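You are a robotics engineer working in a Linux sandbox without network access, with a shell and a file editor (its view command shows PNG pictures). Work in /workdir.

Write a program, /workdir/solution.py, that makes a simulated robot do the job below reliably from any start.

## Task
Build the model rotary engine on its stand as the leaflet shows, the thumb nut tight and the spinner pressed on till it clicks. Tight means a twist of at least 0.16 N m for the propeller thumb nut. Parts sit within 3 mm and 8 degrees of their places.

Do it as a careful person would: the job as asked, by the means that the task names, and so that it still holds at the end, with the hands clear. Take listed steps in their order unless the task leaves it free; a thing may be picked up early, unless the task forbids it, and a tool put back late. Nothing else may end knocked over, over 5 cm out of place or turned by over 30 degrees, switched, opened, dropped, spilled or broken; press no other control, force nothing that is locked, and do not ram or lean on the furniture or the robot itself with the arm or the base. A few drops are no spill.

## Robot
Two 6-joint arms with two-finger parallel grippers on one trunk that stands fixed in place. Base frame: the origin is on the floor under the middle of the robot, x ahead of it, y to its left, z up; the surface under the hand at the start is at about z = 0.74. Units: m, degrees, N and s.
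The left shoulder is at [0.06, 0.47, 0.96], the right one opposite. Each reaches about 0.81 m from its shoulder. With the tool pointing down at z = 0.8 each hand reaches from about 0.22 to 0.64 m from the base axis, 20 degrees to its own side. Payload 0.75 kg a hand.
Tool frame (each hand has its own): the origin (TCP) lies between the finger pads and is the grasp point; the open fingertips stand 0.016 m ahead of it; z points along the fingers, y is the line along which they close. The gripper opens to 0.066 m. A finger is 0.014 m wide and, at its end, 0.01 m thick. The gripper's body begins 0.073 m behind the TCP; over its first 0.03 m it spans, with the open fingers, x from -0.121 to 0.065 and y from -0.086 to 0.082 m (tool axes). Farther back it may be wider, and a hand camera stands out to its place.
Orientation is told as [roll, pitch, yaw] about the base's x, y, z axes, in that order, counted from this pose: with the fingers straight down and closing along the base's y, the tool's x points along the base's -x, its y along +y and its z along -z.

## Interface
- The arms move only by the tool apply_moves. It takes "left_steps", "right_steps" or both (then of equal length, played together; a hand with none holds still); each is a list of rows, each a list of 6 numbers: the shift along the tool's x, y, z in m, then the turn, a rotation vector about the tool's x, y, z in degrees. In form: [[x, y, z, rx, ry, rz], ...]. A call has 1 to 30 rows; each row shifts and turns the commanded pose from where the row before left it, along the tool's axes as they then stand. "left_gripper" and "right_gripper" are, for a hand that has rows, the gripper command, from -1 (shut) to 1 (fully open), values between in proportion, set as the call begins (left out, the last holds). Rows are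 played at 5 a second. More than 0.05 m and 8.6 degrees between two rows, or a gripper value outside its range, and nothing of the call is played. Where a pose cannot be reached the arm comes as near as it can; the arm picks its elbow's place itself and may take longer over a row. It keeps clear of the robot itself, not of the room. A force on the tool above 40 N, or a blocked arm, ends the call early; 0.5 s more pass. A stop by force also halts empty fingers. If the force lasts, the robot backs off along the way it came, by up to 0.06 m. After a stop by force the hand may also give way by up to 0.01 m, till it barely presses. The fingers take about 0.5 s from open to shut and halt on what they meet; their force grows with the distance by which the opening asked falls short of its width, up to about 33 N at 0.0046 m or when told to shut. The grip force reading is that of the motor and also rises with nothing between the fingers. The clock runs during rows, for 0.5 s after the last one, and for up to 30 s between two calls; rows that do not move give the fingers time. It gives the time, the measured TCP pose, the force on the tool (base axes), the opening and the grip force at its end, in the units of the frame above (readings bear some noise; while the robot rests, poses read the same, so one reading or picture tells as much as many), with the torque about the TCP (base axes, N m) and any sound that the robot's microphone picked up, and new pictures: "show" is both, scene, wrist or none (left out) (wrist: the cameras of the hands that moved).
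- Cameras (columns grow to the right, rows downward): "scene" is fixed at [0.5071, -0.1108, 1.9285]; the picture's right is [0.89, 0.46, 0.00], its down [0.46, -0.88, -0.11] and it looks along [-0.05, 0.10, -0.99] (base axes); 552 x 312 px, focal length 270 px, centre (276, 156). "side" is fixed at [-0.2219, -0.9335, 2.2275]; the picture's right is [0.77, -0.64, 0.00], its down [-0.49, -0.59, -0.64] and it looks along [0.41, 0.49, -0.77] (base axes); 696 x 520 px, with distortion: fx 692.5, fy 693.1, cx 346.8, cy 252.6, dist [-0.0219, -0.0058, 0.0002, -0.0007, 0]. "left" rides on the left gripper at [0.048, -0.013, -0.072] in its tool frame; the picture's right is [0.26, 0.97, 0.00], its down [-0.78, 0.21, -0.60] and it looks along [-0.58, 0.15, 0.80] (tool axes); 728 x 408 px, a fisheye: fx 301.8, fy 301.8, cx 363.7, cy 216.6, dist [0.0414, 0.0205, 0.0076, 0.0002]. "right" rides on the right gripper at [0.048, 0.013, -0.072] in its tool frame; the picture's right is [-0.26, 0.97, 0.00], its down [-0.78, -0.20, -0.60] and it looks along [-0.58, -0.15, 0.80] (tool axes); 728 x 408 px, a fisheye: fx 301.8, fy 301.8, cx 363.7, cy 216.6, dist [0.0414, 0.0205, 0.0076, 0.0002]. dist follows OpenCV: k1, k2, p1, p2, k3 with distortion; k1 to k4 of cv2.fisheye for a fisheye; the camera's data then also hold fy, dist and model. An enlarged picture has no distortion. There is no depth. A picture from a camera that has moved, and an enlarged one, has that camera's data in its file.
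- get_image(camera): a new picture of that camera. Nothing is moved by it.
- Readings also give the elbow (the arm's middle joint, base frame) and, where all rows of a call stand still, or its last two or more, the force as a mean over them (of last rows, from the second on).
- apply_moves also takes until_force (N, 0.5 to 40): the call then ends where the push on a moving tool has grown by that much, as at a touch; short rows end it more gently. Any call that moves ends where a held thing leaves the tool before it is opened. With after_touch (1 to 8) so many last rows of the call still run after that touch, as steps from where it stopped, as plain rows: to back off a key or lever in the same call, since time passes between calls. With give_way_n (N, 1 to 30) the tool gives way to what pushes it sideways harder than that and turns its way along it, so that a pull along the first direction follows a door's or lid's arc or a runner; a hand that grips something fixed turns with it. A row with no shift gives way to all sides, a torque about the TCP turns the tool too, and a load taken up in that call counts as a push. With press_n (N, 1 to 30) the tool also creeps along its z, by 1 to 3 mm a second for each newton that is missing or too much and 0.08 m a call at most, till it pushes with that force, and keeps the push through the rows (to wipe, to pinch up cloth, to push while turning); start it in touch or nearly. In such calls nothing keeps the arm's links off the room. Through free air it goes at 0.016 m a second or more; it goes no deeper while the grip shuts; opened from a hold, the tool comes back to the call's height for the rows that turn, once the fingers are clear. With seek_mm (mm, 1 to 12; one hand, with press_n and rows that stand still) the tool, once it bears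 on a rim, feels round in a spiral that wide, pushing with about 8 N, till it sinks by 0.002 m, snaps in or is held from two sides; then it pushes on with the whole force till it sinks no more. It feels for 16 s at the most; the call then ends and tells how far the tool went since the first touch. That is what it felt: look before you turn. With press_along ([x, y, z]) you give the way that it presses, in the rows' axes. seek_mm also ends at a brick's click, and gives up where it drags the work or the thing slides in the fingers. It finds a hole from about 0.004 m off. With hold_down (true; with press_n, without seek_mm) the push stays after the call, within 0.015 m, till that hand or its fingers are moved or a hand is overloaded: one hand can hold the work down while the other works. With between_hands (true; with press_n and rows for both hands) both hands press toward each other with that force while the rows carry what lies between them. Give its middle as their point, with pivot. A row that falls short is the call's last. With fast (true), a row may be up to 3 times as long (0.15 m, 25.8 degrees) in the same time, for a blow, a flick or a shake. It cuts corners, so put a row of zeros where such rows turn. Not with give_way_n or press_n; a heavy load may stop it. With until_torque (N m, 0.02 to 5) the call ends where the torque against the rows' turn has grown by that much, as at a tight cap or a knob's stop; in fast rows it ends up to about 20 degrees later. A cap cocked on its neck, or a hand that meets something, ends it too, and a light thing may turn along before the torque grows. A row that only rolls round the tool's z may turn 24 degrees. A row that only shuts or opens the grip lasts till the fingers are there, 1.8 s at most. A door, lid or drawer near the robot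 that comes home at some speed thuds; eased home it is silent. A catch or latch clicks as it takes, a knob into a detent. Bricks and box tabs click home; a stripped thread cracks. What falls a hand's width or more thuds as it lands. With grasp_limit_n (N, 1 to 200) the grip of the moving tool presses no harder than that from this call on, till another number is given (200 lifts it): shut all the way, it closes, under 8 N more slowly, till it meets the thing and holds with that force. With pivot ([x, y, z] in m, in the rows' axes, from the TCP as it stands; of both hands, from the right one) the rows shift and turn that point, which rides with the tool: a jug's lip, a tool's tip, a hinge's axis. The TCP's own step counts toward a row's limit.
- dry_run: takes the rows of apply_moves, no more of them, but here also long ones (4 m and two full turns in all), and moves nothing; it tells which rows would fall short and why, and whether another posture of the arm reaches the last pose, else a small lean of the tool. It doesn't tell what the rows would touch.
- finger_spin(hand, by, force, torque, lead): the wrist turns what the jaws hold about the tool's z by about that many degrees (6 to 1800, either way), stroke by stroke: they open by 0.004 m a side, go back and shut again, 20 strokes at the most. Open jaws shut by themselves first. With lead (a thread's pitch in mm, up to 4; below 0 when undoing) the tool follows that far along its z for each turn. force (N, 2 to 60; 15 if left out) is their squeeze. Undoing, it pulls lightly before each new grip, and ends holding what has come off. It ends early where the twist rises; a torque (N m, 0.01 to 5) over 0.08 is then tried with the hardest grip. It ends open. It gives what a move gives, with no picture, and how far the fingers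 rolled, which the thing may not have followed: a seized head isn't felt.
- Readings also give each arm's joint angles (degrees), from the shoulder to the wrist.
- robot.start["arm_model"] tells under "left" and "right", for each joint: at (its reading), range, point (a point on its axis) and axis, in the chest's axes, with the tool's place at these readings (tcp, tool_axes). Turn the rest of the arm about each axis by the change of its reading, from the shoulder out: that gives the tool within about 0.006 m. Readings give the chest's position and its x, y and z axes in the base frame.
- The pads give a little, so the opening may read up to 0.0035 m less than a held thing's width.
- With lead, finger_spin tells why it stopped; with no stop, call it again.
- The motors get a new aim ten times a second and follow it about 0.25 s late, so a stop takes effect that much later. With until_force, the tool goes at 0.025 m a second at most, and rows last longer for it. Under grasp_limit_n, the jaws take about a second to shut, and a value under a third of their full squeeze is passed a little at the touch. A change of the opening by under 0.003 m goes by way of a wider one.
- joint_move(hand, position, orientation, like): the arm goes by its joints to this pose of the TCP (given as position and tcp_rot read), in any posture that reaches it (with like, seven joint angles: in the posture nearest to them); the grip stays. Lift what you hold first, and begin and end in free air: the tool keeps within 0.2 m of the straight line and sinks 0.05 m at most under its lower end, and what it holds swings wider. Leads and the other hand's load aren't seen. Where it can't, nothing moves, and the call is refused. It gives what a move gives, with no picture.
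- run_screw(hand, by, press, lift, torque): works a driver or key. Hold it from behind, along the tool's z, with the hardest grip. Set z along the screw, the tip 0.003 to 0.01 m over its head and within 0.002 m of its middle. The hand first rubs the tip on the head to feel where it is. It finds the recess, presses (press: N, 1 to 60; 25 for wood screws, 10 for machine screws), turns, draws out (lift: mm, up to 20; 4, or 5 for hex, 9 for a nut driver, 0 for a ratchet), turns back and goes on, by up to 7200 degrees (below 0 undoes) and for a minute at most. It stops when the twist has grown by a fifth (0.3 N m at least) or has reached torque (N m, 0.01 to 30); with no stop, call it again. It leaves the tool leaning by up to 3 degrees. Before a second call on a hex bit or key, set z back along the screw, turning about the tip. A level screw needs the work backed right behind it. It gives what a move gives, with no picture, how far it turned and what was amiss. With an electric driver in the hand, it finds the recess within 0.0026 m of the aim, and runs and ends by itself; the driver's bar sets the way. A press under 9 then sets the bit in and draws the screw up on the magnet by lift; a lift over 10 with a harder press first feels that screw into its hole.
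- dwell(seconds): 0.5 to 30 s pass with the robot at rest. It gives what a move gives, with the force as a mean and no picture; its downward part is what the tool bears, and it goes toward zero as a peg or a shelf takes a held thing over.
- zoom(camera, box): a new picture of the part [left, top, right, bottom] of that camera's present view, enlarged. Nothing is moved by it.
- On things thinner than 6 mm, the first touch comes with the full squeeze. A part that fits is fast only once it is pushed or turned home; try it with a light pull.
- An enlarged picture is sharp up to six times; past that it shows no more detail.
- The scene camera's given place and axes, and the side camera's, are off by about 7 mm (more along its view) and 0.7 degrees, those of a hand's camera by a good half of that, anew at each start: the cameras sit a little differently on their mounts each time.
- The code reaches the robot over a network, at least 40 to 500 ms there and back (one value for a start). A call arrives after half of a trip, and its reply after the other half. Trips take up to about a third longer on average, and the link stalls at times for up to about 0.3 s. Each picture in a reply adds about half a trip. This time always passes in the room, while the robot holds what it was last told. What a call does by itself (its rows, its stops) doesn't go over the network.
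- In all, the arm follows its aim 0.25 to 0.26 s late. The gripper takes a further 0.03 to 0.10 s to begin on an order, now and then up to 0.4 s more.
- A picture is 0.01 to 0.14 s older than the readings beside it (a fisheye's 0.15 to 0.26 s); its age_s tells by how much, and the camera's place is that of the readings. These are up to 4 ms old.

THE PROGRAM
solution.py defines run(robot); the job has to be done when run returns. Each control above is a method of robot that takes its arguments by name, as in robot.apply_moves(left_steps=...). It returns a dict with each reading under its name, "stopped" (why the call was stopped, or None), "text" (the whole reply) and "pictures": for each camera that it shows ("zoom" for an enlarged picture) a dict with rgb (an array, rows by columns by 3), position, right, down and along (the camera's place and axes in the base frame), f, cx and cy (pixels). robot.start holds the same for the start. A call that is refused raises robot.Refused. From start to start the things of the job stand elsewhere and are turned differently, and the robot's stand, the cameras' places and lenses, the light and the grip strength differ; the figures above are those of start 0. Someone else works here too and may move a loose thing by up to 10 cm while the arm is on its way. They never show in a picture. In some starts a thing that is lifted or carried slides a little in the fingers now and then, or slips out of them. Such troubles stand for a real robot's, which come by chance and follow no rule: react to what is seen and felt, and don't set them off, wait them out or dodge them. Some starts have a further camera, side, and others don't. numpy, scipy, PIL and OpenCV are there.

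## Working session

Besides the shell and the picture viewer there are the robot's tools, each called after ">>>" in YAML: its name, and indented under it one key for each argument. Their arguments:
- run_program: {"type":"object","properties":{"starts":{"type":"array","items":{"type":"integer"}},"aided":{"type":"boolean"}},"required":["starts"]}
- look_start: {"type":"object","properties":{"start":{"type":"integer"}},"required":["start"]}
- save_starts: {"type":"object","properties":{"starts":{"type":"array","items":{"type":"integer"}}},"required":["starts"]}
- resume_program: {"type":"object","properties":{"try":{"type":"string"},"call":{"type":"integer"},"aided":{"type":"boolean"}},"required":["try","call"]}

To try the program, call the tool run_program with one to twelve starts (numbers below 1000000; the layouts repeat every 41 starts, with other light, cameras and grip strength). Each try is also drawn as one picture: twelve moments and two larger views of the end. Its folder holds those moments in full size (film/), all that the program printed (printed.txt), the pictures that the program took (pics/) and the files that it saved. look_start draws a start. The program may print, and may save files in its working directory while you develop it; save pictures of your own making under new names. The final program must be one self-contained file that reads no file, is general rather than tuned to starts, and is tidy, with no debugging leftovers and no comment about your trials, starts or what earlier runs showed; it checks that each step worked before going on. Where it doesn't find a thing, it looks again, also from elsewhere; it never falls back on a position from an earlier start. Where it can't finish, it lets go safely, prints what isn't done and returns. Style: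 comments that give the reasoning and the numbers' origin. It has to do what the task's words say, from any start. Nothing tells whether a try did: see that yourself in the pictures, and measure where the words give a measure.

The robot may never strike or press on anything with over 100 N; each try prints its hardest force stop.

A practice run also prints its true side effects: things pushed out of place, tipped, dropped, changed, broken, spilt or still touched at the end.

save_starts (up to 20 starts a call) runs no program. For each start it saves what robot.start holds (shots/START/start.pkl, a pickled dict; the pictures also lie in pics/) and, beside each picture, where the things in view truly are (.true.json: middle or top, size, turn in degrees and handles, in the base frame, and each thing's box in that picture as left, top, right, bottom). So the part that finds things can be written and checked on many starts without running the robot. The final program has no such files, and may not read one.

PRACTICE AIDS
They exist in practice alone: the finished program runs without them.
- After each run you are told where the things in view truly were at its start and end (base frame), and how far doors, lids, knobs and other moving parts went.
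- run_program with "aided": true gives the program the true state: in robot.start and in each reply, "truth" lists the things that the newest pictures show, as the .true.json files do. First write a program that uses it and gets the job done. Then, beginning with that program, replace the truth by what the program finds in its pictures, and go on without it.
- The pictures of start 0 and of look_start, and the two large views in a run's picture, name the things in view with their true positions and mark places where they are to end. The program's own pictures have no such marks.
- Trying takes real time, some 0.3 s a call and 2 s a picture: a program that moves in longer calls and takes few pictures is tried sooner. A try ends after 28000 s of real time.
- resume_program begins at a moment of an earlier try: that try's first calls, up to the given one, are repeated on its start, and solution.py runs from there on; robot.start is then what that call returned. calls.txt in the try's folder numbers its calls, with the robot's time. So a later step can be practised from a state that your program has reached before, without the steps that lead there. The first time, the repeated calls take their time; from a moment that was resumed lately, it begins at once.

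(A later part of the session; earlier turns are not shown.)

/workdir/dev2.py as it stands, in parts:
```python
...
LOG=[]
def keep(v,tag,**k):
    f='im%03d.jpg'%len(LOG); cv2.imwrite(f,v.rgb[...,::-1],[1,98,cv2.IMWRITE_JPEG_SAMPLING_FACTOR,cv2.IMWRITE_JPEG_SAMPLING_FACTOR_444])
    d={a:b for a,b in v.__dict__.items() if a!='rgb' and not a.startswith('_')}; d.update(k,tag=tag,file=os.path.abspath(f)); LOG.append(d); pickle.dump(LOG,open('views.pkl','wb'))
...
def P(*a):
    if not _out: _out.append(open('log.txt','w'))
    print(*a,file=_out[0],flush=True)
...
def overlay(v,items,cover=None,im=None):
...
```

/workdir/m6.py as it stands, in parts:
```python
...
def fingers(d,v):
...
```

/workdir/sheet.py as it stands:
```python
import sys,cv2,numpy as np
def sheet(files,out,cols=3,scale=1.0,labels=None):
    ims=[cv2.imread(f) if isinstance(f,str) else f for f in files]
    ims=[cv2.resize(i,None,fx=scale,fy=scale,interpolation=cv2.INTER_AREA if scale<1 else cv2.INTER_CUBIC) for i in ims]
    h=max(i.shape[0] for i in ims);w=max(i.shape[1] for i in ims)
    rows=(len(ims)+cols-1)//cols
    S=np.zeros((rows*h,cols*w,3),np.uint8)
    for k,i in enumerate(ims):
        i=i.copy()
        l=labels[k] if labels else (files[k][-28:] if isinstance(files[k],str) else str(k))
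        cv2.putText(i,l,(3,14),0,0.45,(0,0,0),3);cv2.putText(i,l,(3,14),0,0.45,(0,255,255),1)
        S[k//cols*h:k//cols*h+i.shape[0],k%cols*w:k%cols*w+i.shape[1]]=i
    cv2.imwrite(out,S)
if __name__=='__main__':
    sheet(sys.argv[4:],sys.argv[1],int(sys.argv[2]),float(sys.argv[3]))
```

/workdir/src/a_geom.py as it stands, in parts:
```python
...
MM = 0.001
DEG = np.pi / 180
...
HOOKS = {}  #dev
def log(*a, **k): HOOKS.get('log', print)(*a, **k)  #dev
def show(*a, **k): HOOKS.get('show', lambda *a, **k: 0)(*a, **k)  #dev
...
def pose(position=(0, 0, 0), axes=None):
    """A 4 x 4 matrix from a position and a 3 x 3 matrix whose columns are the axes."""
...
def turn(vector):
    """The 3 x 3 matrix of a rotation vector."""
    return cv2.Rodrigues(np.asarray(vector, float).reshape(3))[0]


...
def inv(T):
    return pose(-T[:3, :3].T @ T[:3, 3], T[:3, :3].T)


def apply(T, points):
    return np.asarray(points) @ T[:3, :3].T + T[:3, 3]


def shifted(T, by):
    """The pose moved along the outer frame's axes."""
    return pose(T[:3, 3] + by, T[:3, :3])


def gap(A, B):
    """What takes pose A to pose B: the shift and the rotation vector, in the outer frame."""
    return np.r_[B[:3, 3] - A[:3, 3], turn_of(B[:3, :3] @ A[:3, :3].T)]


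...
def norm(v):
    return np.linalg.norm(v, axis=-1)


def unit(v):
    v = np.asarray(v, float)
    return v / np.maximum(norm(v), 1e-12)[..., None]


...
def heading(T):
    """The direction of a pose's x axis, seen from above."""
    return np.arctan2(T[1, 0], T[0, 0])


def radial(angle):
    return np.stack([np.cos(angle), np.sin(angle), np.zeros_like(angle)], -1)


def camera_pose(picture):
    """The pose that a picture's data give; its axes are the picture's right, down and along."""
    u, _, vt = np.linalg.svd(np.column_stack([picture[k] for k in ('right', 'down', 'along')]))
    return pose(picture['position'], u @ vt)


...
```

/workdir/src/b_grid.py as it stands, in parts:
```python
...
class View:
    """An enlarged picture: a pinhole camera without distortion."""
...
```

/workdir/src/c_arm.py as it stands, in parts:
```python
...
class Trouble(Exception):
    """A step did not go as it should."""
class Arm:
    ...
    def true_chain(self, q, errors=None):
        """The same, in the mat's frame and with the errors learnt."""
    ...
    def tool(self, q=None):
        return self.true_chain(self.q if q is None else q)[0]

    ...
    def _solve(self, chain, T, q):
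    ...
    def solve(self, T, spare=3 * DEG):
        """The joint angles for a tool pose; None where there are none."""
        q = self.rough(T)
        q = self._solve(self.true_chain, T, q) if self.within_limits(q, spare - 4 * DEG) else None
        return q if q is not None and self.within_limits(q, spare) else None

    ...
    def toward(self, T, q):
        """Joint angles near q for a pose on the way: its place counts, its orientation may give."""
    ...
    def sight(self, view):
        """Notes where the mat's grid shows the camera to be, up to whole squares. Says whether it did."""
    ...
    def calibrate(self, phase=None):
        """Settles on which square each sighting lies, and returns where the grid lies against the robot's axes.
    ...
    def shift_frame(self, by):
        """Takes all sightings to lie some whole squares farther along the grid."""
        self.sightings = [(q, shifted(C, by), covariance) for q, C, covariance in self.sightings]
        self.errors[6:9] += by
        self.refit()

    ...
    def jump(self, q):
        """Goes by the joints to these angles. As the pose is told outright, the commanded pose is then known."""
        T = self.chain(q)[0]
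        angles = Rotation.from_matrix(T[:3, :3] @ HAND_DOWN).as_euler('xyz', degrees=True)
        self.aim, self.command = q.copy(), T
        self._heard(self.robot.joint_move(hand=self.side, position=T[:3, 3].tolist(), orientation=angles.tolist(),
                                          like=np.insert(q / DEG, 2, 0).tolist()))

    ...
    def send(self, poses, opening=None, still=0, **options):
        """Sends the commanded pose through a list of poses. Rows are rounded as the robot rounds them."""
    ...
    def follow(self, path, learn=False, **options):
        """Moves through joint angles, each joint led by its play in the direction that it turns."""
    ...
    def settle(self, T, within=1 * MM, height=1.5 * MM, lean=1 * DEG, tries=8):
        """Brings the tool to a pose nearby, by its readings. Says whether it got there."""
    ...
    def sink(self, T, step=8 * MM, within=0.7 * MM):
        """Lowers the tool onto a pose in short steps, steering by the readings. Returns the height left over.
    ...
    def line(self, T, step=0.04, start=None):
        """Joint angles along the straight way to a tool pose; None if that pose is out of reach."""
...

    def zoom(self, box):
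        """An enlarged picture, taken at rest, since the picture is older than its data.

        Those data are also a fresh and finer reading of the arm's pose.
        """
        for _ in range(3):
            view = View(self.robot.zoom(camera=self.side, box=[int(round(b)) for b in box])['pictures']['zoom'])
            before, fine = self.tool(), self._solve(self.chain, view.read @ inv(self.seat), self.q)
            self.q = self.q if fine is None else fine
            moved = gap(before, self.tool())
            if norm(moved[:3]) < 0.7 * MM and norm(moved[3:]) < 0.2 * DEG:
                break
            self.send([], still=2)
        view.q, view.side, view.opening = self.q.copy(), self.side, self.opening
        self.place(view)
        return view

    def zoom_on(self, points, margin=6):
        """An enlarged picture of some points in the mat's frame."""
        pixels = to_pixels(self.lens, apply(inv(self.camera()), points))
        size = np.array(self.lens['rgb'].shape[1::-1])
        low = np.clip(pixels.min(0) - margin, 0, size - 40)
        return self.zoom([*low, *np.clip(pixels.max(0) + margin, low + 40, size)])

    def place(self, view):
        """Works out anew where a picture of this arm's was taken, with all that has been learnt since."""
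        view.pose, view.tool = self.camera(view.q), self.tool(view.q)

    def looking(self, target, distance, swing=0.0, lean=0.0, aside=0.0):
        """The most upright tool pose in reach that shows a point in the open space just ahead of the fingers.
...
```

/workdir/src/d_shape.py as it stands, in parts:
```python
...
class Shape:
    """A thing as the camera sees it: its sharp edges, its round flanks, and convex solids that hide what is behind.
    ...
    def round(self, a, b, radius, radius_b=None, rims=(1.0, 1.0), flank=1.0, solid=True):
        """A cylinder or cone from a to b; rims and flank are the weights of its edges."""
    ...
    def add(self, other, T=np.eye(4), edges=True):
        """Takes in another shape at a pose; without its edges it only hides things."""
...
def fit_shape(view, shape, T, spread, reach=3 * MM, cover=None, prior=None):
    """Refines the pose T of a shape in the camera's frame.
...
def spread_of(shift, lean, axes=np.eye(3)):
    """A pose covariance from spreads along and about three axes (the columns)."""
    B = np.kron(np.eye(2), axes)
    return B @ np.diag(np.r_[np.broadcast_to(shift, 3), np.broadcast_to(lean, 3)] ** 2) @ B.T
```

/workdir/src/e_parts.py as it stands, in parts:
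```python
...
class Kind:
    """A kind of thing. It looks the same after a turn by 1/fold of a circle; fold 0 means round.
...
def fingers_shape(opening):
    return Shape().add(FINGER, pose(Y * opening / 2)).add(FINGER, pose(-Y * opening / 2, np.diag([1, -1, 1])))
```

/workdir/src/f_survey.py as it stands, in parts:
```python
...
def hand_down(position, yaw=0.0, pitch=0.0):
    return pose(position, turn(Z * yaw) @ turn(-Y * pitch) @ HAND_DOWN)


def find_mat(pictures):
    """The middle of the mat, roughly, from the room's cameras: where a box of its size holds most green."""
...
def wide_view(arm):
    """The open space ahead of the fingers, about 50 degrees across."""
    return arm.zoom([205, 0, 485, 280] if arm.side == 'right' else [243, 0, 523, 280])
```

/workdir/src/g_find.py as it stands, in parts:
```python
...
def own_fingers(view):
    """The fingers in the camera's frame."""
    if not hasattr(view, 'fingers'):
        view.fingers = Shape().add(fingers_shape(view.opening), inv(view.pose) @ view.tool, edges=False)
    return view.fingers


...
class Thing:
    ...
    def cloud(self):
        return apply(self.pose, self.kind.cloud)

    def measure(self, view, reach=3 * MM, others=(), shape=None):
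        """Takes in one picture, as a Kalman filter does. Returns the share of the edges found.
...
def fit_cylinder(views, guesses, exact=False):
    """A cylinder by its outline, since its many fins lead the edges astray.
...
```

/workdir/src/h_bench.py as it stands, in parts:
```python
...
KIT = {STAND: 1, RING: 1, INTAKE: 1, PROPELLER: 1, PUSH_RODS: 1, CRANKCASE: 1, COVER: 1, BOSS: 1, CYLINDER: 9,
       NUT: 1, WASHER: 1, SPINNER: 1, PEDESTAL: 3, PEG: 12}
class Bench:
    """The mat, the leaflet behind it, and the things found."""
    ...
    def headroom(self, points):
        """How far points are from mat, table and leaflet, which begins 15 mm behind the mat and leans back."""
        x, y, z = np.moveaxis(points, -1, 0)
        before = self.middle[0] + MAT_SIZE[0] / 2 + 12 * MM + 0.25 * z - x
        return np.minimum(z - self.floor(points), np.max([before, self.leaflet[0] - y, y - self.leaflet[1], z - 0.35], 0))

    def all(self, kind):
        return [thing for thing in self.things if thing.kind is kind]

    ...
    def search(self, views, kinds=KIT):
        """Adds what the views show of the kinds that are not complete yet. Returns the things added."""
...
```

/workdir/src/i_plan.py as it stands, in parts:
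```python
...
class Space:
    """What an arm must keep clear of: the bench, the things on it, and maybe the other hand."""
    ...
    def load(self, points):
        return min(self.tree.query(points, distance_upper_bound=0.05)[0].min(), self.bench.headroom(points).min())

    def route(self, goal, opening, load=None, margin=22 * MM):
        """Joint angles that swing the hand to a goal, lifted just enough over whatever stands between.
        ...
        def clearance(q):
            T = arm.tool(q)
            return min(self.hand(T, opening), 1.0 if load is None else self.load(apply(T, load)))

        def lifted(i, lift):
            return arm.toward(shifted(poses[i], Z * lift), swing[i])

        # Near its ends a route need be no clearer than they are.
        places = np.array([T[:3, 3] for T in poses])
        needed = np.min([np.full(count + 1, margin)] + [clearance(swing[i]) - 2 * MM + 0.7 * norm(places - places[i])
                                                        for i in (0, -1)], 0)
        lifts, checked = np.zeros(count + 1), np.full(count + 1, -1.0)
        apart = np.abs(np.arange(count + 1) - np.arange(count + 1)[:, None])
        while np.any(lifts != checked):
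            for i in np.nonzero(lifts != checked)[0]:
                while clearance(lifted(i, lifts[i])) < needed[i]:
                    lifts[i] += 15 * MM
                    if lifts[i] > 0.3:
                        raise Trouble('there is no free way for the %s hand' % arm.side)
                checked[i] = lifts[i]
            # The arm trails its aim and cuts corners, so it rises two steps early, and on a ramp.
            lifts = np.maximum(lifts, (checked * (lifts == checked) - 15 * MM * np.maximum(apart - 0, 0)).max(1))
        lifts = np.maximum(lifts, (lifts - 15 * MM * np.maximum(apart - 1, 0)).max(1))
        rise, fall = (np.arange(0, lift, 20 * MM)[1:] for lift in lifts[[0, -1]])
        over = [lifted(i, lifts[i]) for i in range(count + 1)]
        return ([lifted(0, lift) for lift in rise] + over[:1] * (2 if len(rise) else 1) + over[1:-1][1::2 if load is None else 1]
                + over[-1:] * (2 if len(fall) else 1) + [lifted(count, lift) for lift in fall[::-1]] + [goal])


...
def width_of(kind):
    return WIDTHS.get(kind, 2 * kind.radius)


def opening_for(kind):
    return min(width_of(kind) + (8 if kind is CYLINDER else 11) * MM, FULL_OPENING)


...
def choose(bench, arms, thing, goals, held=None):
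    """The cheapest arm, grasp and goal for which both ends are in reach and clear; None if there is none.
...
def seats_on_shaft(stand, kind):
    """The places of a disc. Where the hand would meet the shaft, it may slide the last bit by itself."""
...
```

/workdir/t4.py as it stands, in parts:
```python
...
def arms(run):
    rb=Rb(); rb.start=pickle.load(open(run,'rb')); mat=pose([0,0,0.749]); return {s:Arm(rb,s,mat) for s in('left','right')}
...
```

```bash
cd /workdir && python3 - <<'E'
p='src/i_plan.py'; s=open(p).read()
s=s.replace("""            return min(self.hand(T, opening), 1.0 if load is None else self.load(apply(T, load)))
""","""            points = apply(T, TIP[None] if load is None else load)
            # Loose things may have been moved, so the route also stays above any of them, known or not.
            return min(self.hand(T, opening), self.load(points), points[:, 2].min() - 22 * MM)
""")
s=s.replace("""            # The arm trails its aim and cuts corners, so it rises two steps early, and on a ramp.
            lifts = np.maximum(lifts, (checked * (lifts == checked) - 15 * MM * np.maximum(apart - 0, 0)).max(1))
        lifts =""","""            lifts = (lifts - 15 * MM * apart).max(1)
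        # The arm trails its aim and cuts corners, so it rises a step early.
        lifts =""")
s=s.replace("""        lifts, checked = np.zeros(count + 1), np.full(count + 1, -1.0)""","""        lifts, checked = np.zeros(count + 1), np.full(count + 1, -1.0)""")
s=s.replace("while np.any(lifts != checked):\n            for i in np.nonzero(lifts != checked)[0]:","while np.any(lifts > checked + MM):\n            for i in np.nonzero(lifts > checked + MM)[0]:")
open(p,'w').write(s)
E
cat > src/j_hands.py <<'E'
from i_plan import *

# ---------------------------------------------------------------- looking round, and handling one thing


def extent(thing, margin, whole=False):
    """Points round the part of a thing that matters in a close picture."""
    if whole or thing.kind is CYLINDER:
        points = thing.cloud()[::7]
    else:
        points = apply(thing.pose, thing.kind.radius * radial(np.arange(16) * np.pi / 8) + np.arange(16)[:, None] % 2 * Z * thing.kind.height)
    return (points[:, None] + margin * np.r_[np.eye(3), -np.eye(3)]).reshape(-1, 3)


class Hands:
    """Both arms at the bench. One thing is held at a time; grip is its pose in the holder's tool frame."""

    def __init__(self, robot):
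        self.robot = robot
        self.arms = [Arm(robot, side, pose(Z * MAT_HEIGHT)) for side in ('right', 'left')]
        self.bench = self.holder = self.held = self.grip = None

    def other(self, arm):
        return self.arms[arm is self.arms[0]]

    @staticmethod
    def parking(arm):
        return hand_down([0.3, np.sign(arm.shoulder[1]) * 0.47, 0.25])

    # ---- the first look round

    def survey(self):
        """Looks over the mat with each hand's camera in turn. The same pictures teach each arm its errors."""
        for arm in self.arms:
            arm.jump(arm.solve(self.parking(arm)))
        middle = None
        for _ in range(3):
            if middle is None:
                cameras = [name for name in ('scene', 'side') if name in self.robot.start['pictures']]
                middle = find_mat([self.robot.get_image(camera=name)['pictures'][name] for name in cameras])
        if middle is None:
            raise Trouble('the mat is not to be seen')
        views, stands = [], []
        for arm in self.arms:
            way, own = np.sign(arm.shoulder[1]), []
            # Swinging the hand between pictures tells the camera's seat from the joints' offsets.
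            for x, y, swing in ((-1, 2, 40), (-1, 1, -70), (-1, 0, 0), (1, 0, 30), (1, 1, -40), (1, 2, 70)):
                arm.follow(arm.line(arm.looking(middle + [0.1 * x, 0.19 * y * way, 0], 0.36, -way * swing * DEG)), learn=True, still=3)
                own.append(wide_view(arm))
                arm.sight(own[-1])
            arm.follow(arm.line(self.parking(arm)))
            if len(arm.sightings) < 4:
                raise Trouble('the %s camera does not show the grid' % arm.side)
            arm.calibrate()
            for view in own:
                arm.place(view)
            stands += Bench(middle).search(own, [STAND])
            views += own
        if len(stands) < 2:
            raise Trouble('the stand is not to be seen')
        # Each arm knows its place only up to whole squares; the stand ties the two together.
        self.arms[1].shift_frame(np.round((stands[0].middle - stands[1].middle) / GRID) * GRID * [1, 1, 0])
        for view in views:
            self.arms[view.side == 'left'].place(view)
            view.__dict__.pop('fingers', None)
        self.bench = Bench(middle)
        self.bench.measure(views)
        self.bench.search(views)
        for view in views: show('survey', view)  #dev
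        for t in self.bench.things: log(t.kind.name, t.pose[:3, 3] / MM, 'yaw %.0f tilt %.0f merit %.2f' % (heading(t.pose) / DEG, t.tilt / DEG, t.merit), level=1)  #dev

    # ---- moving about

    def go(self, arm, T, opening=None):
        """Takes a hand to a pose in free air, after sending the other one aside if it is in the way."""
        goal, other = arm.solve(T, 0), self.other(arm)
        if goal is None:
            raise Trouble('a place is out of the %s arm\'s reach' % arm.side)

        def spine(arm, q):
            here, _, joints = arm.true_chain(q)
            return np.r_[np.linspace(here[:3, 3], joints[4], 4), np.linspace(joints[4], joints[2], 4)]

        swept = np.concatenate([spine(arm, q) for q in np.linspace(arm.q, goal, 8)])
        if (norm(swept[:, None] - spine(other, other.q)).min() < 0.19 and other is not self.holder
                and norm(gap(other.tool(), self.parking(other))[:3]) > 0.05):
            self.travel(other, other.solve(self.parking(other)))
        self.travel(arm, goal, opening)

    def travel(self, arm, goal, opening=None):
        loaded = arm is self.holder
        space = Space(self.bench, arm, [self.held], self.other(arm))
        path = space.route(goal, max(arm.opening, opening or 0), apply(self.grip, self.held.kind.cloud[::3]) if loaded else None)
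        arm.follow(path, learn=True, opening=opening, still=2)
        self.check(arm)

    def check(self, arm):
        if arm is self.holder and arm.opening < width_of(self.held.kind) - 12 * MM:
            raise Trouble('the %s slipped out of the fingers' % self.held.kind.name)
        if arm.stopped:
            raise Trouble('the %s arm was stopped: %s' % (arm.side, arm.stopped))

    def shift(self, arm, by, **options):
        """A straight move nearby."""
        T = shifted(arm.tool(), by)
        arm.follow(arm.line(T, 10 * MM) or [arm.toward(T, arm.q)], **options)
        self.check(arm)

    def face(self, arm, point, distance, lean=0.0, aside=0.0):
        """Turns a camera onto a point, from farther off where the hand would come too near to something."""
        space = Space(self.bench, arm, [self.held])
        for more in (0, 0.04, 0.08, 0.13):
            T = arm.looking(point, distance + more, 0, lean, aside)
            if T is not None and space.hand(T, FULL_OPENING) > 20 * MM:
                if norm(gap(arm.tool(), T)) > 0.03:
                    self.go(arm, T)
                return True
        return False

    # ---- one thing

    def inspect(self, thing):
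        """Measures a loose thing from two sides. Returns it, or None if it is no longer there."""
        kind, views = thing.kind, []
        arm = min(self.arms, key=lambda arm: norm((thing.middle - arm.shoulder)[:2]))
        for aside in (-18 * DEG, 18 * DEG):
            if self.face(arm, thing.middle, 0.3 if kind is PROPELLER else 0.2, 8 * DEG, aside):
                views.append(arm.zoom_on(extent(thing, 25 * MM, kind is PROPELLER)))
        if not views:
            return None
        self.bench.things.remove(thing)
        found = self.bench.search(views, [kind])
        if not found:
            return None
        thing = found[0]
        if kind is CYLINDER:
            exact = fit_cylinder(views, [thing.pose], True)
            thing.pose, thing.spread = exact.pose, exact.spread
        self.bench.search(views, [PEG])
        log(' inspect', kind.name, thing.pose[:3, 3] / MM, 'z', thing.pose[:3, 2], 'merit %.2f' % thing.merit)  #dev
        for view in views: show('inspect', view, thing)  #dev
        return thing

    def pick(self, arm, thing, grasp):
        kind = thing.kind
        self.go(arm, shifted(thing.pose @ grasp, 35 * MM * Z), opening_for(kind))
        # A last look, with the camera of the hand that grasps: the errors of that arm then cancel.
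        view, before = arm.zoom_on(extent(thing, 8 * MM)), thing.pose
        thing.spread = spread_of([1.5 * MM, 1.5 * MM, 0.5 * MM], np.array([0.5, 0.5, 1]) * DEG)
        share = thing.measure(view, 3 * MM)
        log(' before', gap(before, thing.pose) / U, 'share %.2f' % share)  #dev
        show('before', view, thing)  #dev
        if share < 0.25:
            raise Trouble('the %s has been moved' % kind.name)
        T = thing.pose @ grasp
        arm.settle(shifted(T, (kind.height + 12 * MM) * Z), 0.8 * MM, 6 * MM)
        left = arm.sink(T)
        self.check(arm)
        log(' at grasp', gap(T, arm.tool()) / U)  #dev
        if left > 3 * MM:
            raise Trouble('the fingers do not get down beside the %s' % kind.name)
        arm.send([], opening=0, still=4)
        log(' shut', '%.1f' % (arm.opening / MM), arm.squeeze, gap(T, arm.tool()) / U)  #dev
        self.holder, self.held, self.grip = arm, thing, inv(arm.tool()) @ thing.pose
        self.check(arm)
        self.shift(arm, 35 * MM * Z, still=2)
        self.feel_grip(3 * MM, 5 * DEG)

    def feel_grip(self, shift, lean):
        """Measures where the thing lies between the fingers."""
        arm, thing = self.holder, self.held
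        self.grip = shifted(self.grip, -Y * (inv(arm.tool()) @ pose(apply(arm.tool() @ self.grip, inv(thing.pose)[:3] @ np.r_[thing.middle, 1])))[1, 3])
        thing.pose = arm.tool() @ self.grip
        view = arm.zoom_on(extent(thing, 6 * MM))
        before = self.grip
        for reach in (shift, 1.2 * MM):
            thing.spread = spread_of([shift, 0.5 * MM, shift], [2 * DEG, lean, 2 * DEG], view.tool[:3, :3])
            share = thing.measure(view, reach)
        self.grip = inv(view.tool) @ thing.pose
        log(' grip', gap(before, self.grip) / U, 'share %.2f' % share, 'opening %.1f' % (arm.opening / MM))  #dev
        show('grip', view, thing)  #dev

    def relate(self, reference, focus):
        """Measures the held thing against a part of the model, with both hands' cameras.

        Each picture shows both, so the arms' errors cancel; what is left of them goes into the grip.
        """
        arm, thing, watcher = self.holder, self.held, self.other(self.holder)
        thing.pose = arm.tool() @ self.grip
        points = np.r_[extent(thing, 6 * MM), focus]
        views = [watcher.zoom_on(points), arm.zoom_on(points)]
        thing.pose = before = arm.tool() @ self.grip
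        model = [(part.kind.sketch, part.pose) for part in self.bench.things if part.placed]
        hand = [(fingers_shape(arm.opening), arm.tool()), (BODIES[arm.side], arm.tool())]
        shares = []
        for view in views:
            to_camera, cover = inv(view.pose), Shape().add(own_fingers(view))
            around = [m for m in model if m[1] is not reference.pose] + hand * (view.side != arm.side)
            for shape, T in around + [(thing.kind.sketch, thing.pose)]:
                cover.add(shape, to_camera @ T, edges=False)
            spread = spread_of(0.7 * MM, np.array([0.1, 0.1, 0.7]) * DEG, to_camera[:3, :3])
            T, _, share = fit_shape(view, reference.kind.sketch, to_camera @ reference.pose, spread, 2.5 * MM, cover)
            log('  view', view.side, gap(reference.pose, view.pose @ T) / U, 'share %.2f' % share, level=1)  #dev
            view.pose = reference.pose @ inv(T)
            shares.append(share)
        for reach in (2.5 * MM, 1 * MM):
            thing.spread = spread_of(1.5 * MM, 2 * DEG)
            shares += [thing.measure(view, reach, model + hand * (view.side != arm.side)) for view in views]
        self.grip = inv(arm.tool()) @ thing.pose
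        log(' relate', gap(before, thing.pose) / U, 'shares', np.array(shares))  #dev
        for view in views: show('relate', view, thing, reference)  #dev

    def let_go(self, T):
        """Opens, lifts the hand clear, and notes the thing as lying at a pose."""
        arm, thing = self.holder, self.held
        arm.send([], opening=opening_for(thing.kind), still=3)
        thing.pose, self.holder, self.held = T, None, None
        self.shift(arm, 30 * MM * Z)
E
cat > src/k_build.py <<'E'
from j_hands import *

# ---------------------------------------------------------------- building the engine


class Builder(Hands):

    @property
    def stand(self):
        return self.bench.all(STAND)[0]

    def on_axis(self, height):
        return apply(self.stand.pose, Z * height * MM)

    def fit_disc(self, kind):
        self.stand.placed = True
        thing = self.inspect(self.bench.all(kind)[0])
        goals = seats_on_shaft(self.stand, kind)
        arm, grasp, goal = choose(self.bench, self.arms, thing, goals)
        self.pick(arm, thing, grasp)
        _, _, goal = choose(self.bench, [arm], thing, goals, inv(self.grip))
        self.face(self.other(arm), self.on_axis(130), 0.36, 50 * DEG)

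        def tool_at(height):
            return shifted(goal.seat, Z * (height * MM - kind.seat)) @ inv(self.grip)

        self.go(arm, tool_at(SHAFT_TOP + 14))
        focus = np.array([self.on_axis(SHAFT_TOP - 35)])
        self.relate(self.stand, focus)
        arm.settle(tool_at(SHAFT_TOP + 6), 0.5 * MM, 2.5 * MM, 0.7 * DEG)
        self.relate(self.stand, focus)
        arm.settle(tool_at(SHAFT_TOP + 5), 0.4 * MM, 3 * MM, 1.2 * DEG)
        log(' over', gap(tool_at(SHAFT_TOP), arm.tool()) / U)  #dev
        left = arm.sink(goal.pose @ inv(self.grip))
        log(' left %.1f' % (left / MM))  #dev
        thing.pose = arm.tool() @ self.grip
        show('down', self.other(arm).zoom_on(extent(thing, 40 * MM)), thing)  #dev
        self.let_go(goal.seat)
        thing.placed = True
        show('placed', self.other(arm).zoom_on(extent(thing, 40 * MM)), thing)  #dev
E
cat > dev3.py <<'E'
"""dev harness: logging, overlays, checkpoints"""
import sys,os,pickle,time,traceback,glob; sys.path.insert(0,'/workdir/src'); sys.path.insert(0,'/workdir')
from dev2 import *
import a_geom
exec('from %s import *'%sorted(glob.glob('/workdir/src/?_*.py'))[-1].split('/')[-1][:-3])
KINDS={k.name:k for k in KIT}
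def _kind(n): return KINDS[n]
Kind.__reduce__=lambda self:(_kind,(self.name,))
class Proxy:
    def __init__(s,r,n=0): s._r=r; s.n=n; s.Refused=r.Refused; s.start=r.start; s.clock=0; s.last=None
    def __getattr__(s,k):
        f=getattr(s._r,k)
        def g(**a):
            s.n+=1; o=f(**a); s.clock=o.get('clock',s.clock); s.last=o
            if k in('apply_moves','joint_move','dwell','finger_spin'):
                snd=[l for l in o['text'].split('\n') if 'sound' in l.lower() or 'heard' in l.lower()]
                if snd or o.get('stopped'): _log('    !!',snd,o.get('stopped') or '')
            return o
        return g
ST={}
def _log(*a,level=0):
    r=ST.get('robot'); P('%d|%d|%d'%(level,r.n if r else 0,r.clock if r else 0),*a)
def _show(tag,v,*things):
    d=View.__new__(View); d.__dict__.update({k:x for k,x in v.__dict__.items() if k not in('fingers',)})
    keep(d,tag,things=[(t.kind.name,t.pose.copy()) for t in things],call=ST['robot'].n); _log('  pic',len(LOG)-1,tag,level=2)
def save(job,name):
    r=job.robot; job.robot=None
    for a in job.arms: a.robot=None
    pickle.dump((job,r.n),open('ck_%s.pkl'%name,'wb')); job.robot=r
    for a in job.arms: a.robot=r
    _log('== checkpoint',name,r.n,'cpu %.0f'%time.process_time())
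def begin(robot,cls,ck=None):
    HOOKS['log']=_log; HOOKS['show']=_show
    if ck:
        job,n=pickle.load(open(ck,'rb')); job.__class__=cls; r=Proxy(robot,n); job.robot=r
        for a in job.arms: a.robot=r
    else: r=Proxy(robot); job=cls(r)
    ST['robot']=r; return job
def guarded(f):
    def run(robot):
        try: f(robot)
        except Exception: _log(traceback.format_exc()); print(traceback.format_exc()[-300:])
    return run
E
cat > pv.py <<'E'
"""python3 pv.py run cols scale idx... -> v/a.png with overlays (idx may be a tag; suffix r = raw)"""
from dev3 import *
from sheet import sheet
run=sorted(glob.glob('/workdir/runs/'+sys.argv[1]))[-1]; L=pickle.load(open(run+'/views.pkl','rb')); ims=[];lab=[]
for a in sys.argv[4:]:
    raw=a[0].isdigit() and a.endswith('r'); a=a[:-1] if raw else a
    ix=range(int(a.split('-')[0]),int(a.split('-')[-1])+1) if a[0].isdigit() else [i for i,d in enumerate(L) if d['tag']==a]
    for i in ix:
        d=L[i]; v=View.__new__(View); v.__dict__.update(d); v._slopes={}; v.rgb=cv2.imread(d['file'])[...,::-1].copy()
        im=overlay(v,[] if raw else [(KINDS[n].sketch,inv(v.pose)@T) for n,T in d['things']],own_fingers(v)); k=728/max(im.shape)
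        ims.append(cv2.resize(im,None,fx=k,fy=k)); lab.append('%d %s %s'%(i,d['tag'],d.get('side','')[:1]))
sheet(ims,'/workdir/v/a.png',int(sys.argv[2]),float(sys.argv[3]),lab)
E
cat > solution.py <<'E'
import sys; sys.path.insert(0,'/workdir')
from dev3 import *
@guarded
def run(robot):
    job=begin(robot,Builder); job.survey(); save(job,'survey')
    for k in (RING,INTAKE,CRANKCASE):
        job.fit_disc(k); save(job,k.name.split()[0])
E
python3 -c "import solution"
```

```text
(no output)
```

>>> run_program:
  starts: [0]
  aided: true

```text
start 0: the program ran to its end; ended at 112 s after 52 calls; force stops 0; side effects: none; picture: runs/016_start0/film.png
truly, at the start (base frame, m): mounting ring middle [0.612, 0.283, 0.755], turned -115.0 degrees; intake pipe ring middle [0.572, 0.431, 0.757], turned 117.0 degrees; crankcase middle [0.469, -0.242, 0.759], turned -31.0 degrees; finned cylinder middle [0.501, 0.292, 0.763], turned -153.0 degrees; finned cylinder middle [0.421, 0.149, 0.763], turned -177.0 degrees; finned cylinder middle [0.321, 0.322, 0.763], turned 128.0 degrees; finned cylinder middle [0.534, 0.226, 0.763], turned 93.0 degrees; finned cylinder middle [0.598, 0.108, 0.763], turned 78.0 degrees; finned cylinder middle [0.598, 0.032, 0.763], turned -89.0 degrees; finned cylinder middle [0.403, 0.419, 0.763], turned -7.0 degrees; finned cylinder middle [0.303, 0.194, 0.763], turned 7.0 degrees; finned cylinder middle [0.504, 0.158, 0.763], turned -66.0 degrees; crankcase cover middle [0.466, -0.094, 0.754], turned 168.0 degrees; push rod ring middle [0.65, -0.318, 0.756], turned 156.0 degrees; propeller boss middle [0.411, -0.42, 0.75], turned -43.0 degrees; wooden propeller middle [0.342, 0.025, 0.765], turned -90.0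 degrees
truly, at the end (base frame, m): mounting ring middle [0.612, 0.283, 0.755], turned -115.0 degrees; intake pipe ring middle [0.572, 0.431, 0.757], turned 117.0 degrees; crankcase middle [0.469, -0.242, 0.759], turned -31.0 degrees; finned cylinder middle [0.501, 0.292, 0.763], turned -153.0 degrees; finned cylinder middle [0.421, 0.149, 0.763], turned -177.0 degrees; finned cylinder middle [0.321, 0.322, 0.763], turned 128.0 degrees; finned cylinder middle [0.534, 0.226, 0.763], turned 93.0 degrees; finned cylinder middle [0.598, 0.108, 0.763], turned 78.0 degrees; finned cylinder middle [0.598, 0.032, 0.763], turned -89.0 degrees; finned cylinder middle [0.403, 0.419, 0.763], turned -7.0 degrees; finned cylinder middle [0.303, 0.194, 0.763], turned 7.0 degrees; finned cylinder middle [0.504, 0.158, 0.763], turned -66.0 degrees; crankcase cover middle [0.466, -0.094, 0.754], turned 168.0 degrees; push rod ring middle [0.65, -0.318, 0.756], turned 156.0 degrees; propeller boss middle [0.411, -0.42, 0.75], turned -43.0 degrees; wooden propeller middle [0.342, 0.025, 0.765], turned -90.0 degrees
    path = space.route(goal, max(arm.opening, opening or 0), apply(self.grip, self.held.kind.cloud[::3]) if loaded else None)
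  File "/workdir/src/i_plan.py", line 70, in route
    raise Trouble('there is no free way for the %s hand' % arm.side)
c_arm.Trouble: there is no free way for the left hand
```

```bash
cd /workdir && cat > lg.sh <<'E'
#!/bin/bash
# lg.sh run maxlevel [grep]
for d in $(ls -d /workdir/runs/$1); do echo "## $d"; awk -F'|' -v m=${2:-0} '!/^[0-9]\|/ || $1<=m' $d/log.txt | sed 's/^[0-9]|//; s/  */ /g; s/\[ /[/g; s/ \]/]/g; s/0\.\([0-9]\)/.\1/g' | grep -E "${3:-.}"; done
E
chmod +x lg.sh; sed -i 's#; s/0\\.\\(\[0-9\]\\)/.\\1/g##' lg.sh; ./lg.sh 016* 1
```

```text
## /workdir/runs/016_start0
45|73 stand [505.08 20.27 -0.1] yaw 30 tilt 0 merit 0.68
45|73 mounting ring [612.41 278.13 0.14] yaw 0 tilt 0 merit 0.82
45|73 intake pipe ring [573.36 424.23 0.06] yaw 118 tilt 0 merit 0.74
45|73 propeller [342.33 20.26 8.16] yaw 90 tilt 0 merit 0.63
45|73 push rod ring [651.37 -323.53 -0.31] yaw 36 tilt 5 merit 0.75
45|73 crankcase [470.44 -247.85 -0.03] yaw 89 tilt 0 merit 0.63
45|73 crankcase cover [465.1 -98.79 0.58] yaw 48 tilt 0 merit 0.77
45|73 propeller boss [410.87 -424.3 0.18] yaw -0 tilt 1 merit 0.63
45|73 cylinder [377.21 419.09 10.5] yaw -8 tilt 0 merit 0.84
45|73 cylinder [276.33 184.76 10.5] yaw 8 tilt 0 merit 0.80
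45|73 cylinder [524.08 300.14 10.5] yaw -152 tilt 0 merit 0.80
45|73 cylinder [447.79 145.41 10.5] yaw -178 tilt 0 merit 0.79
45|73 cylinder [338.48 297.38 10.5] yaw 130 tilt 0 merit 0.79
45|73 cylinder [536.8 193.87 10.5] yaw 94 tilt 0 merit 0.79
45|73 cylinder [493.69 176.66 10.5] yaw -66 tilt 0 merit 0.78
45|73 cylinder [598.64 54.76 10.5] yaw -90 tilt 0 merit 0.75
45|73 cylinder [594.65 76.53 10.5] yaw 80 tilt 0 merit 0.75
45|73 thumb nut [348.68 -243.6 -2.29] yaw -0 tilt 6 merit 0.84
45|73 washer [420.5 -335.01 8.67] yaw 0 tilt 0 merit 0.87
45|73 spinner [353.14 -191.77 0.] yaw -0 tilt 0 merit 0.30
45|73 peg [420.13 -254.73 -1.5] yaw -0 tilt 0 merit 0.63
45|73 peg [557.73 345.38 -0.43] yaw -0 tilt 0 merit 0.55
45|73 peg [554.59 -309.5 -0.95] yaw -0 tilt 0 merit 0.50
45|73 peg [584.69 -154.75 -1.61] yaw 0 tilt 0 merit 0.43
45|73 == checkpoint survey 45 cpu 41
52|111 Traceback (most recent call last):
 File "/workdir/dev3.py", line 41, in run
 try: f(robot)
 ~^^^^^^^
 File "solution.py", line 7, in run
 job.fit_disc(k); save(job,k.name.split()[0])
 ~~~~~~~~~~~~^^^
 File "/workdir/src/k_build.py", line 17, in fit_disc
 thing = self.inspect(self.bench.all(kind)[0])
 File "/workdir/src/j_hands.py", line 127, in inspect
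 if self.face(arm, thing.middle, 0.3 if kind is PROPELLER else 0.2, 8 * DEG, aside):
 ~~~~~~~~~^^^^^^^^^^^^^^^^^^^^^^^^^^^^^^^^^^^^^^^^^^^^^^^^^^^^^^^^^^^^^^^^^^^^^^
 File "/workdir/src/j_hands.py", line 116, in face
 self.go(arm, T)
 ~~~~~~~^^^^^^^^
 File "/workdir/src/j_hands.py", line 88, in go
 self.travel(arm, goal, opening)
 ~~~~~~~~~~~^^^^^^^^^^^^^^^^^^^^
 File "/workdir/src/j_hands.py", line 93, in travel
 path = space.route(goal, max(arm.opening, opening or 0), apply(self.grip, self.held.kind.cloud[::3]) if loaded else None)
 File "/workdir/src/i_plan.py", line 70, in route
 raise Trouble('there is no free way for the %s hand' % arm.side)
c_arm.Trouble: there is no free way for the left hand
```

```bash
cd /workdir && cat > t13.py <<'E'
from dev3 import *
job,n=pickle.load(open('runs/016_start0/ck_survey.pkl','rb')); a=job.arms[1]; t=job.bench.all(RING)[0]
print(job.bench.middle,job.bench.leaflet,a.q/DEG)
sp=Space(job.bench,a)
for asd in(-18,18):
  for more in (0,.04,.08,.13):
    T=a.looking(t.middle,0.2+more,0,8*DEG,asd*DEG); print(T[:3,3],a.solve(T)/DEG,sp.hand(T,0.066)/MM)
T=a.looking(t.middle,0.2,0,8*DEG,-18*DEG); g=a.solve(T)
for f in np.linspace(0,1,8):
    H=a.tool(a.q+(g-a.q)*f); print(H[:3,3],sp.hand(H,0.066)/MM,norm((apply(H,BODY_CORNERS['left'])-a.shoulder)[:,:2]).min())
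E
python3 t13.py; tail -n 8 runs/016_start0/calls.txt | cut -c1-200
```

```text
[0.47 0.02 0.  ] (np.float64(-0.19499999999999884), np.float64(0.26500000000000157)) [  0.18 -21.62 122.9   -0.51  78.2   -0.09]
[0.62 0.32 0.12] [  8.12  56.73  37.87  19.22  88.7  -16.69] 11.99474241392457
[0.61 0.34 0.15] [  6.68  52.33  39.44  19.15  91.85 -17.03] 27.0
[0.6  0.35 0.19] [  5.19  49.02  38.83  19.18  96.05 -17.01] 27.0
[0.59 0.37 0.23] [  3.27  46.6   34.68  19.5  102.86 -16.42] 27.0
[0.59 0.25 0.12] [ 26.98  51.93  44.75 -14.83  83.07  15.09] 3.387235306684727
[0.58 0.25 0.16] [ 28.4   47.57  46.08 -14.76  86.33  15.79] 27.0
[0.56 0.24 0.19] [ 29.87  44.1   45.62 -14.74  90.49  16.34] 27.0
[0.54 0.23 0.24] [ 31.79  41.13  42.39 -14.83  96.95  16.81] 27.0
[0.3  0.46 0.25] 27.0 0.17683917326700563
[0.36 0.45 0.26] 27.0 0.23633072250926082
[0.42 0.43 0.26] 27.0 0.2952751246677565
[0.47 0.41 0.25] 27.0 0.3510979999700142
[0.52 0.39 0.23] 27.0 0.40234697001711517
[0.56 0.37 0.2 ] 27.0 0.447030769465479
[0.59 0.34 0.16] 27.0 0.48341364840822315
[0.62 0.32 0.12] 11.995256079283484 0.5100798228748222
45 73.9 s apply_moves
46 107.7 s apply_moves
47 107.8 s zoom
48 109.0 s apply_moves
49 109.2 s zoom
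50 110.3 s apply_moves
51 110.5 s zoom
52 111.6 s apply_moves
```

```bash
cd /workdir && cat > t13.py <<'E'
from dev3 import *
job,n=pickle.load(open('runs/016_start0/ck_survey.pkl','rb')); a=job.arms[1]; t=job.bench.all(RING)[0]
sp=Space(job.bench,a)
T0,T1=[a.looking(t.middle,0.24,0,8*DEG,s*18*DEG) for s in(-1,1)]; q0,q1=a.solve(T0),a.solve(T1)
for f in np.linspace(0,1,7):
    q=q0+(q1-q0)*f; H=a.tool(q); print(H[:3,3],[int(sp.hand(a.tool(a.toward(shifted(H,Z*l),q)),0.066)/MM) for l in np.arange(0,0.3,0.03)])
E
python3 t13.py
```

```text
[0.61 0.34 0.15] [27, 27, 27, 27, 27, 27, 27, 27, 27, 27]
[0.6  0.32 0.15] [4, 6, 15, 18, 20, 16, 13, 15, 17, 19]
[0.6  0.31 0.15] [2, 10, 19, 23, 23, 19, 13, 9, 7, 5]
[0.59 0.29 0.15] [5, 6, 9, 14, 17, 14, 12, 13, 14, 14]
[0.59 0.28 0.15] [2, 10, 18, 24, 27, 25, 20, 17, 16, 15]
[0.58 0.26 0.15] [13, 21, 27, 27, 27, 27, 27, 27, 27, 26]
[0.58 0.25 0.16] [27, 27, 27, 27, 27, 27, 27, 27, 27, 27]
```

```bash
cd /workdir && python3 - <<'E'
import cv2
im=cv2.imread('runs/016_start0/film/'+sorted(__import__('os').listdir('runs/016_start0/film'))[0]); print(im.shape)
import pickle
st=pickle.load(open('shots/0/start.pkl','rb')); im=st['pictures']['side']['rgb'][80:300,320:540,::-1]; cv2.imwrite('v/a.png',cv2.resize(im,None,fx=3,fy=3,interpolation=cv2.INTER_CUBIC))
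E
ls runs/016_start0/film
```

```text
(400, 640, 3)
00_0s.png
01_4s.png
02_17s.png
03_24s.png
04_30s.png
05_36s.png
06_47s.png
07_54s.png
08_59s.png
09_65s.png
10_108s.png
11_112s.png
```

View /workdir/v/a.png

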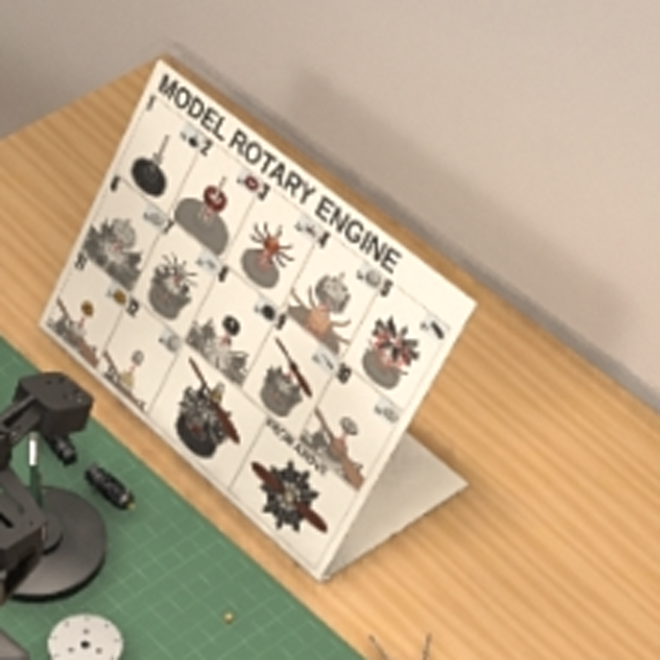

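```bash
cd /workdir && python3 - <<'E'
from dev2 import *
st=pickle.load(open('shots/0/start.pkl','rb')); p=st['pictures']['side']; C=camera_pose(p)
ray=lambda u,v:C[:3,:3]@np.array([(u/3+320-p['cx'])/p['f'],(v/3+80-p['cy'])/p['f'],1])
on=lambda d:C[:3,3]+d*(0.742-C[2,3])/d[2]
b,f,l=on(ray(322,580)),on(ray(466,483)),on(ray(38,327)); n=unit(l-b); d=ray(476,303); t=C[:3,3]+d*((b-C[:3,3])@n)/(d@n); print(b,f,l,t,t-b)
E
```

```text
[ 0.68 -0.19  0.74] [ 0.86 -0.19  0.74] [0.68 0.22 0.74] [ 0.82 -0.19  1.  ] [ 0.14 -0.    0.26]
```

```bash
cd /workdir && python3 - <<'E'
p='src/h_bench.py'; s=open(p).read()
s=s.replace("12 * MM + 0.25 * z - x","12 * MM + 0.48 * z - x").replace("z - 0.35], 0))","z - 0.28], 0))")
s=s.replace("which begins 15 mm behind the mat and leans back.","which begins 15 mm behind the mat and leans by 28 degrees.")
open(p,'w').write(s)
p='src/i_plan.py'; s=open(p).read()
s=s.replace("""            return arm.toward(shifted(poses[i], Z * lift), swing[i])
""","""            # What a hand's breadth of lift doesn't clear is the leaflet, so from there on the hand also draws back.
            return arm.toward(shifted(poses[i], min(lift, 0.22) * Z - max(lift - 0.22, 0) * X), swing[i])
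""").replace("if lifts[i] > 0.3:","if lifts[i] > 0.35:").replace("What a hand's breadth of lift doesn't clear is the leaflet","What this much lift doesn't clear is the leaflet")
open(p,'w').write(s)
p='src/c_arm.py'; s=open(p).read()
old=s[s.index("    def zoom(self, box)"):s.index("        view.q, view.side")]
s=s.replace(old,'''    def rest(self):
        """Waits till the arm has all but stopped."""
        for _ in range(6):
            before = self.tool()
            self.send([])
            if norm(gap(before, self.tool())[:3]) < 0.5 * MM:
                return

    def zoom(self, box):
        """An enlarged picture, taken at rest, since the picture is older than its data.

        Those data are also a fresh and finer reading of the arm's pose.
        """
        for _ in range(3):
            self.rest()
            view = View(self.robot.zoom(camera=self.side, box=[int(round(b)) for b in box])['pictures']['zoom'])
            before, fine = self.tool(), self._solve(self.chain, view.read @ inv(self.seat), self.q)
            self.q = self.q if fine is None else fine
            if norm(gap(before, self.tool())[:3]) < 0.7 * MM:
                break
            log('   zoom again', gap(before, self.tool()) / U, level=1)  #dev
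''')
open(p,'w').write(s)
E
cat > solution.py <<'E'
import sys; sys.path.insert(0,'/workdir')
from dev3 import *
@guarded
def run(robot):
    job=begin(robot,Builder,'/workdir/runs/016_start0/ck_survey.pkl')
    for k in (RING,INTAKE,CRANKCASE):
        job.fit_disc(k); save(job,k.name.split()[0])
E
```

```text
(no output)
```

>>> resume_program:
  try: "016_start0"
  call: 45
  aided: true

```text
start 0: the program ran to its end; ended at 304 s after 233 calls; force stops 0; side effects: none; picture: runs/017_start0/film.png
truly, at the start (base frame, m): mounting ring middle [0.612, 0.283, 0.755], turned -115.0 degrees; intake pipe ring middle [0.572, 0.431, 0.757], turned 117.0 degrees; crankcase middle [0.469, -0.242, 0.759], turned -31.0 degrees; finned cylinder middle [0.501, 0.292, 0.763], turned -153.0 degrees; finned cylinder middle [0.421, 0.149, 0.763], turned -177.0 degrees; finned cylinder middle [0.321, 0.322, 0.763], turned 128.0 degrees; finned cylinder middle [0.534, 0.226, 0.763], turned 93.0 degrees; finned cylinder middle [0.598, 0.108, 0.763], turned 78.0 degrees; finned cylinder middle [0.598, 0.032, 0.763], turned -89.0 degrees; finned cylinder middle [0.403, 0.419, 0.763], turned -7.0 degrees; finned cylinder middle [0.303, 0.194, 0.763], turned 7.0 degrees; finned cylinder middle [0.504, 0.158, 0.763], turned -66.0 degrees; crankcase cover middle [0.466, -0.094, 0.754], turned 168.0 degrees; push rod ring middle [0.65, -0.318, 0.756], turned 156.0 degrees; propeller boss middle [0.411, -0.42, 0.75], turned -43.0 degrees; wooden propeller middle [0.342, 0.025, 0.765], turned -90.0 degrees
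truly, at the end (base frame, m): mounting ring middle [0.51, 0.023, 0.834], turned -96.0 degrees; intake pipe ring middle [0.508, 0.02, 0.906], turned 150.0 degrees; crankcase middle [0.561, -0.231, 0.759], turned -29.0 degrees; finned cylinder middle [0.501, 0.292, 0.763], turned -153.0 degrees; finned cylinder middle [0.421, 0.149, 0.763], turned -177.0 degrees; finned cylinder middle [0.321, 0.322, 0.763], turned 128.0 degrees; finned cylinder middle [0.534, 0.226, 0.763], turned 93.0 degrees; finned cylinder middle [0.598, 0.108, 0.763], turned 78.0 degrees; finned cylinder middle [0.598, 0.032, 0.763], turned -89.0 degrees; finned cylinder middle [0.403, 0.419, 0.763], turned -7.0 degrees; finned cylinder middle [0.303, 0.194, 0.763], turned 7.0 degrees; finned cylinder middle [0.504, 0.158, 0.763], turned -66.0 degrees; crankcase cover middle [0.466, -0.094, 0.754], turned 168.0 degrees; push rod ring middle [0.65, -0.318, 0.756], turned 155.0 degrees; propeller boss middle [0.411, -0.42, 0.75], turned -43.0 degrees; wooden propeller middle [0.342, 0.025, 0.765], turned -90.0 degrees
t()[0])
    ~~~~~~~~~~~~^^^
  File "/workdir/src/k_build.py", line 20, in fit_disc
    self.pick(arm, thing, grasp)
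    ~~~~~~~~~^^^^^^^^^^^^^^^^^^^
  File "/workdir/src/j_hands.py", line 154, in pick
    raise Trouble('the %s has been moved' % kind.name)
c_arm.Trouble: the crankcase has been moved
```

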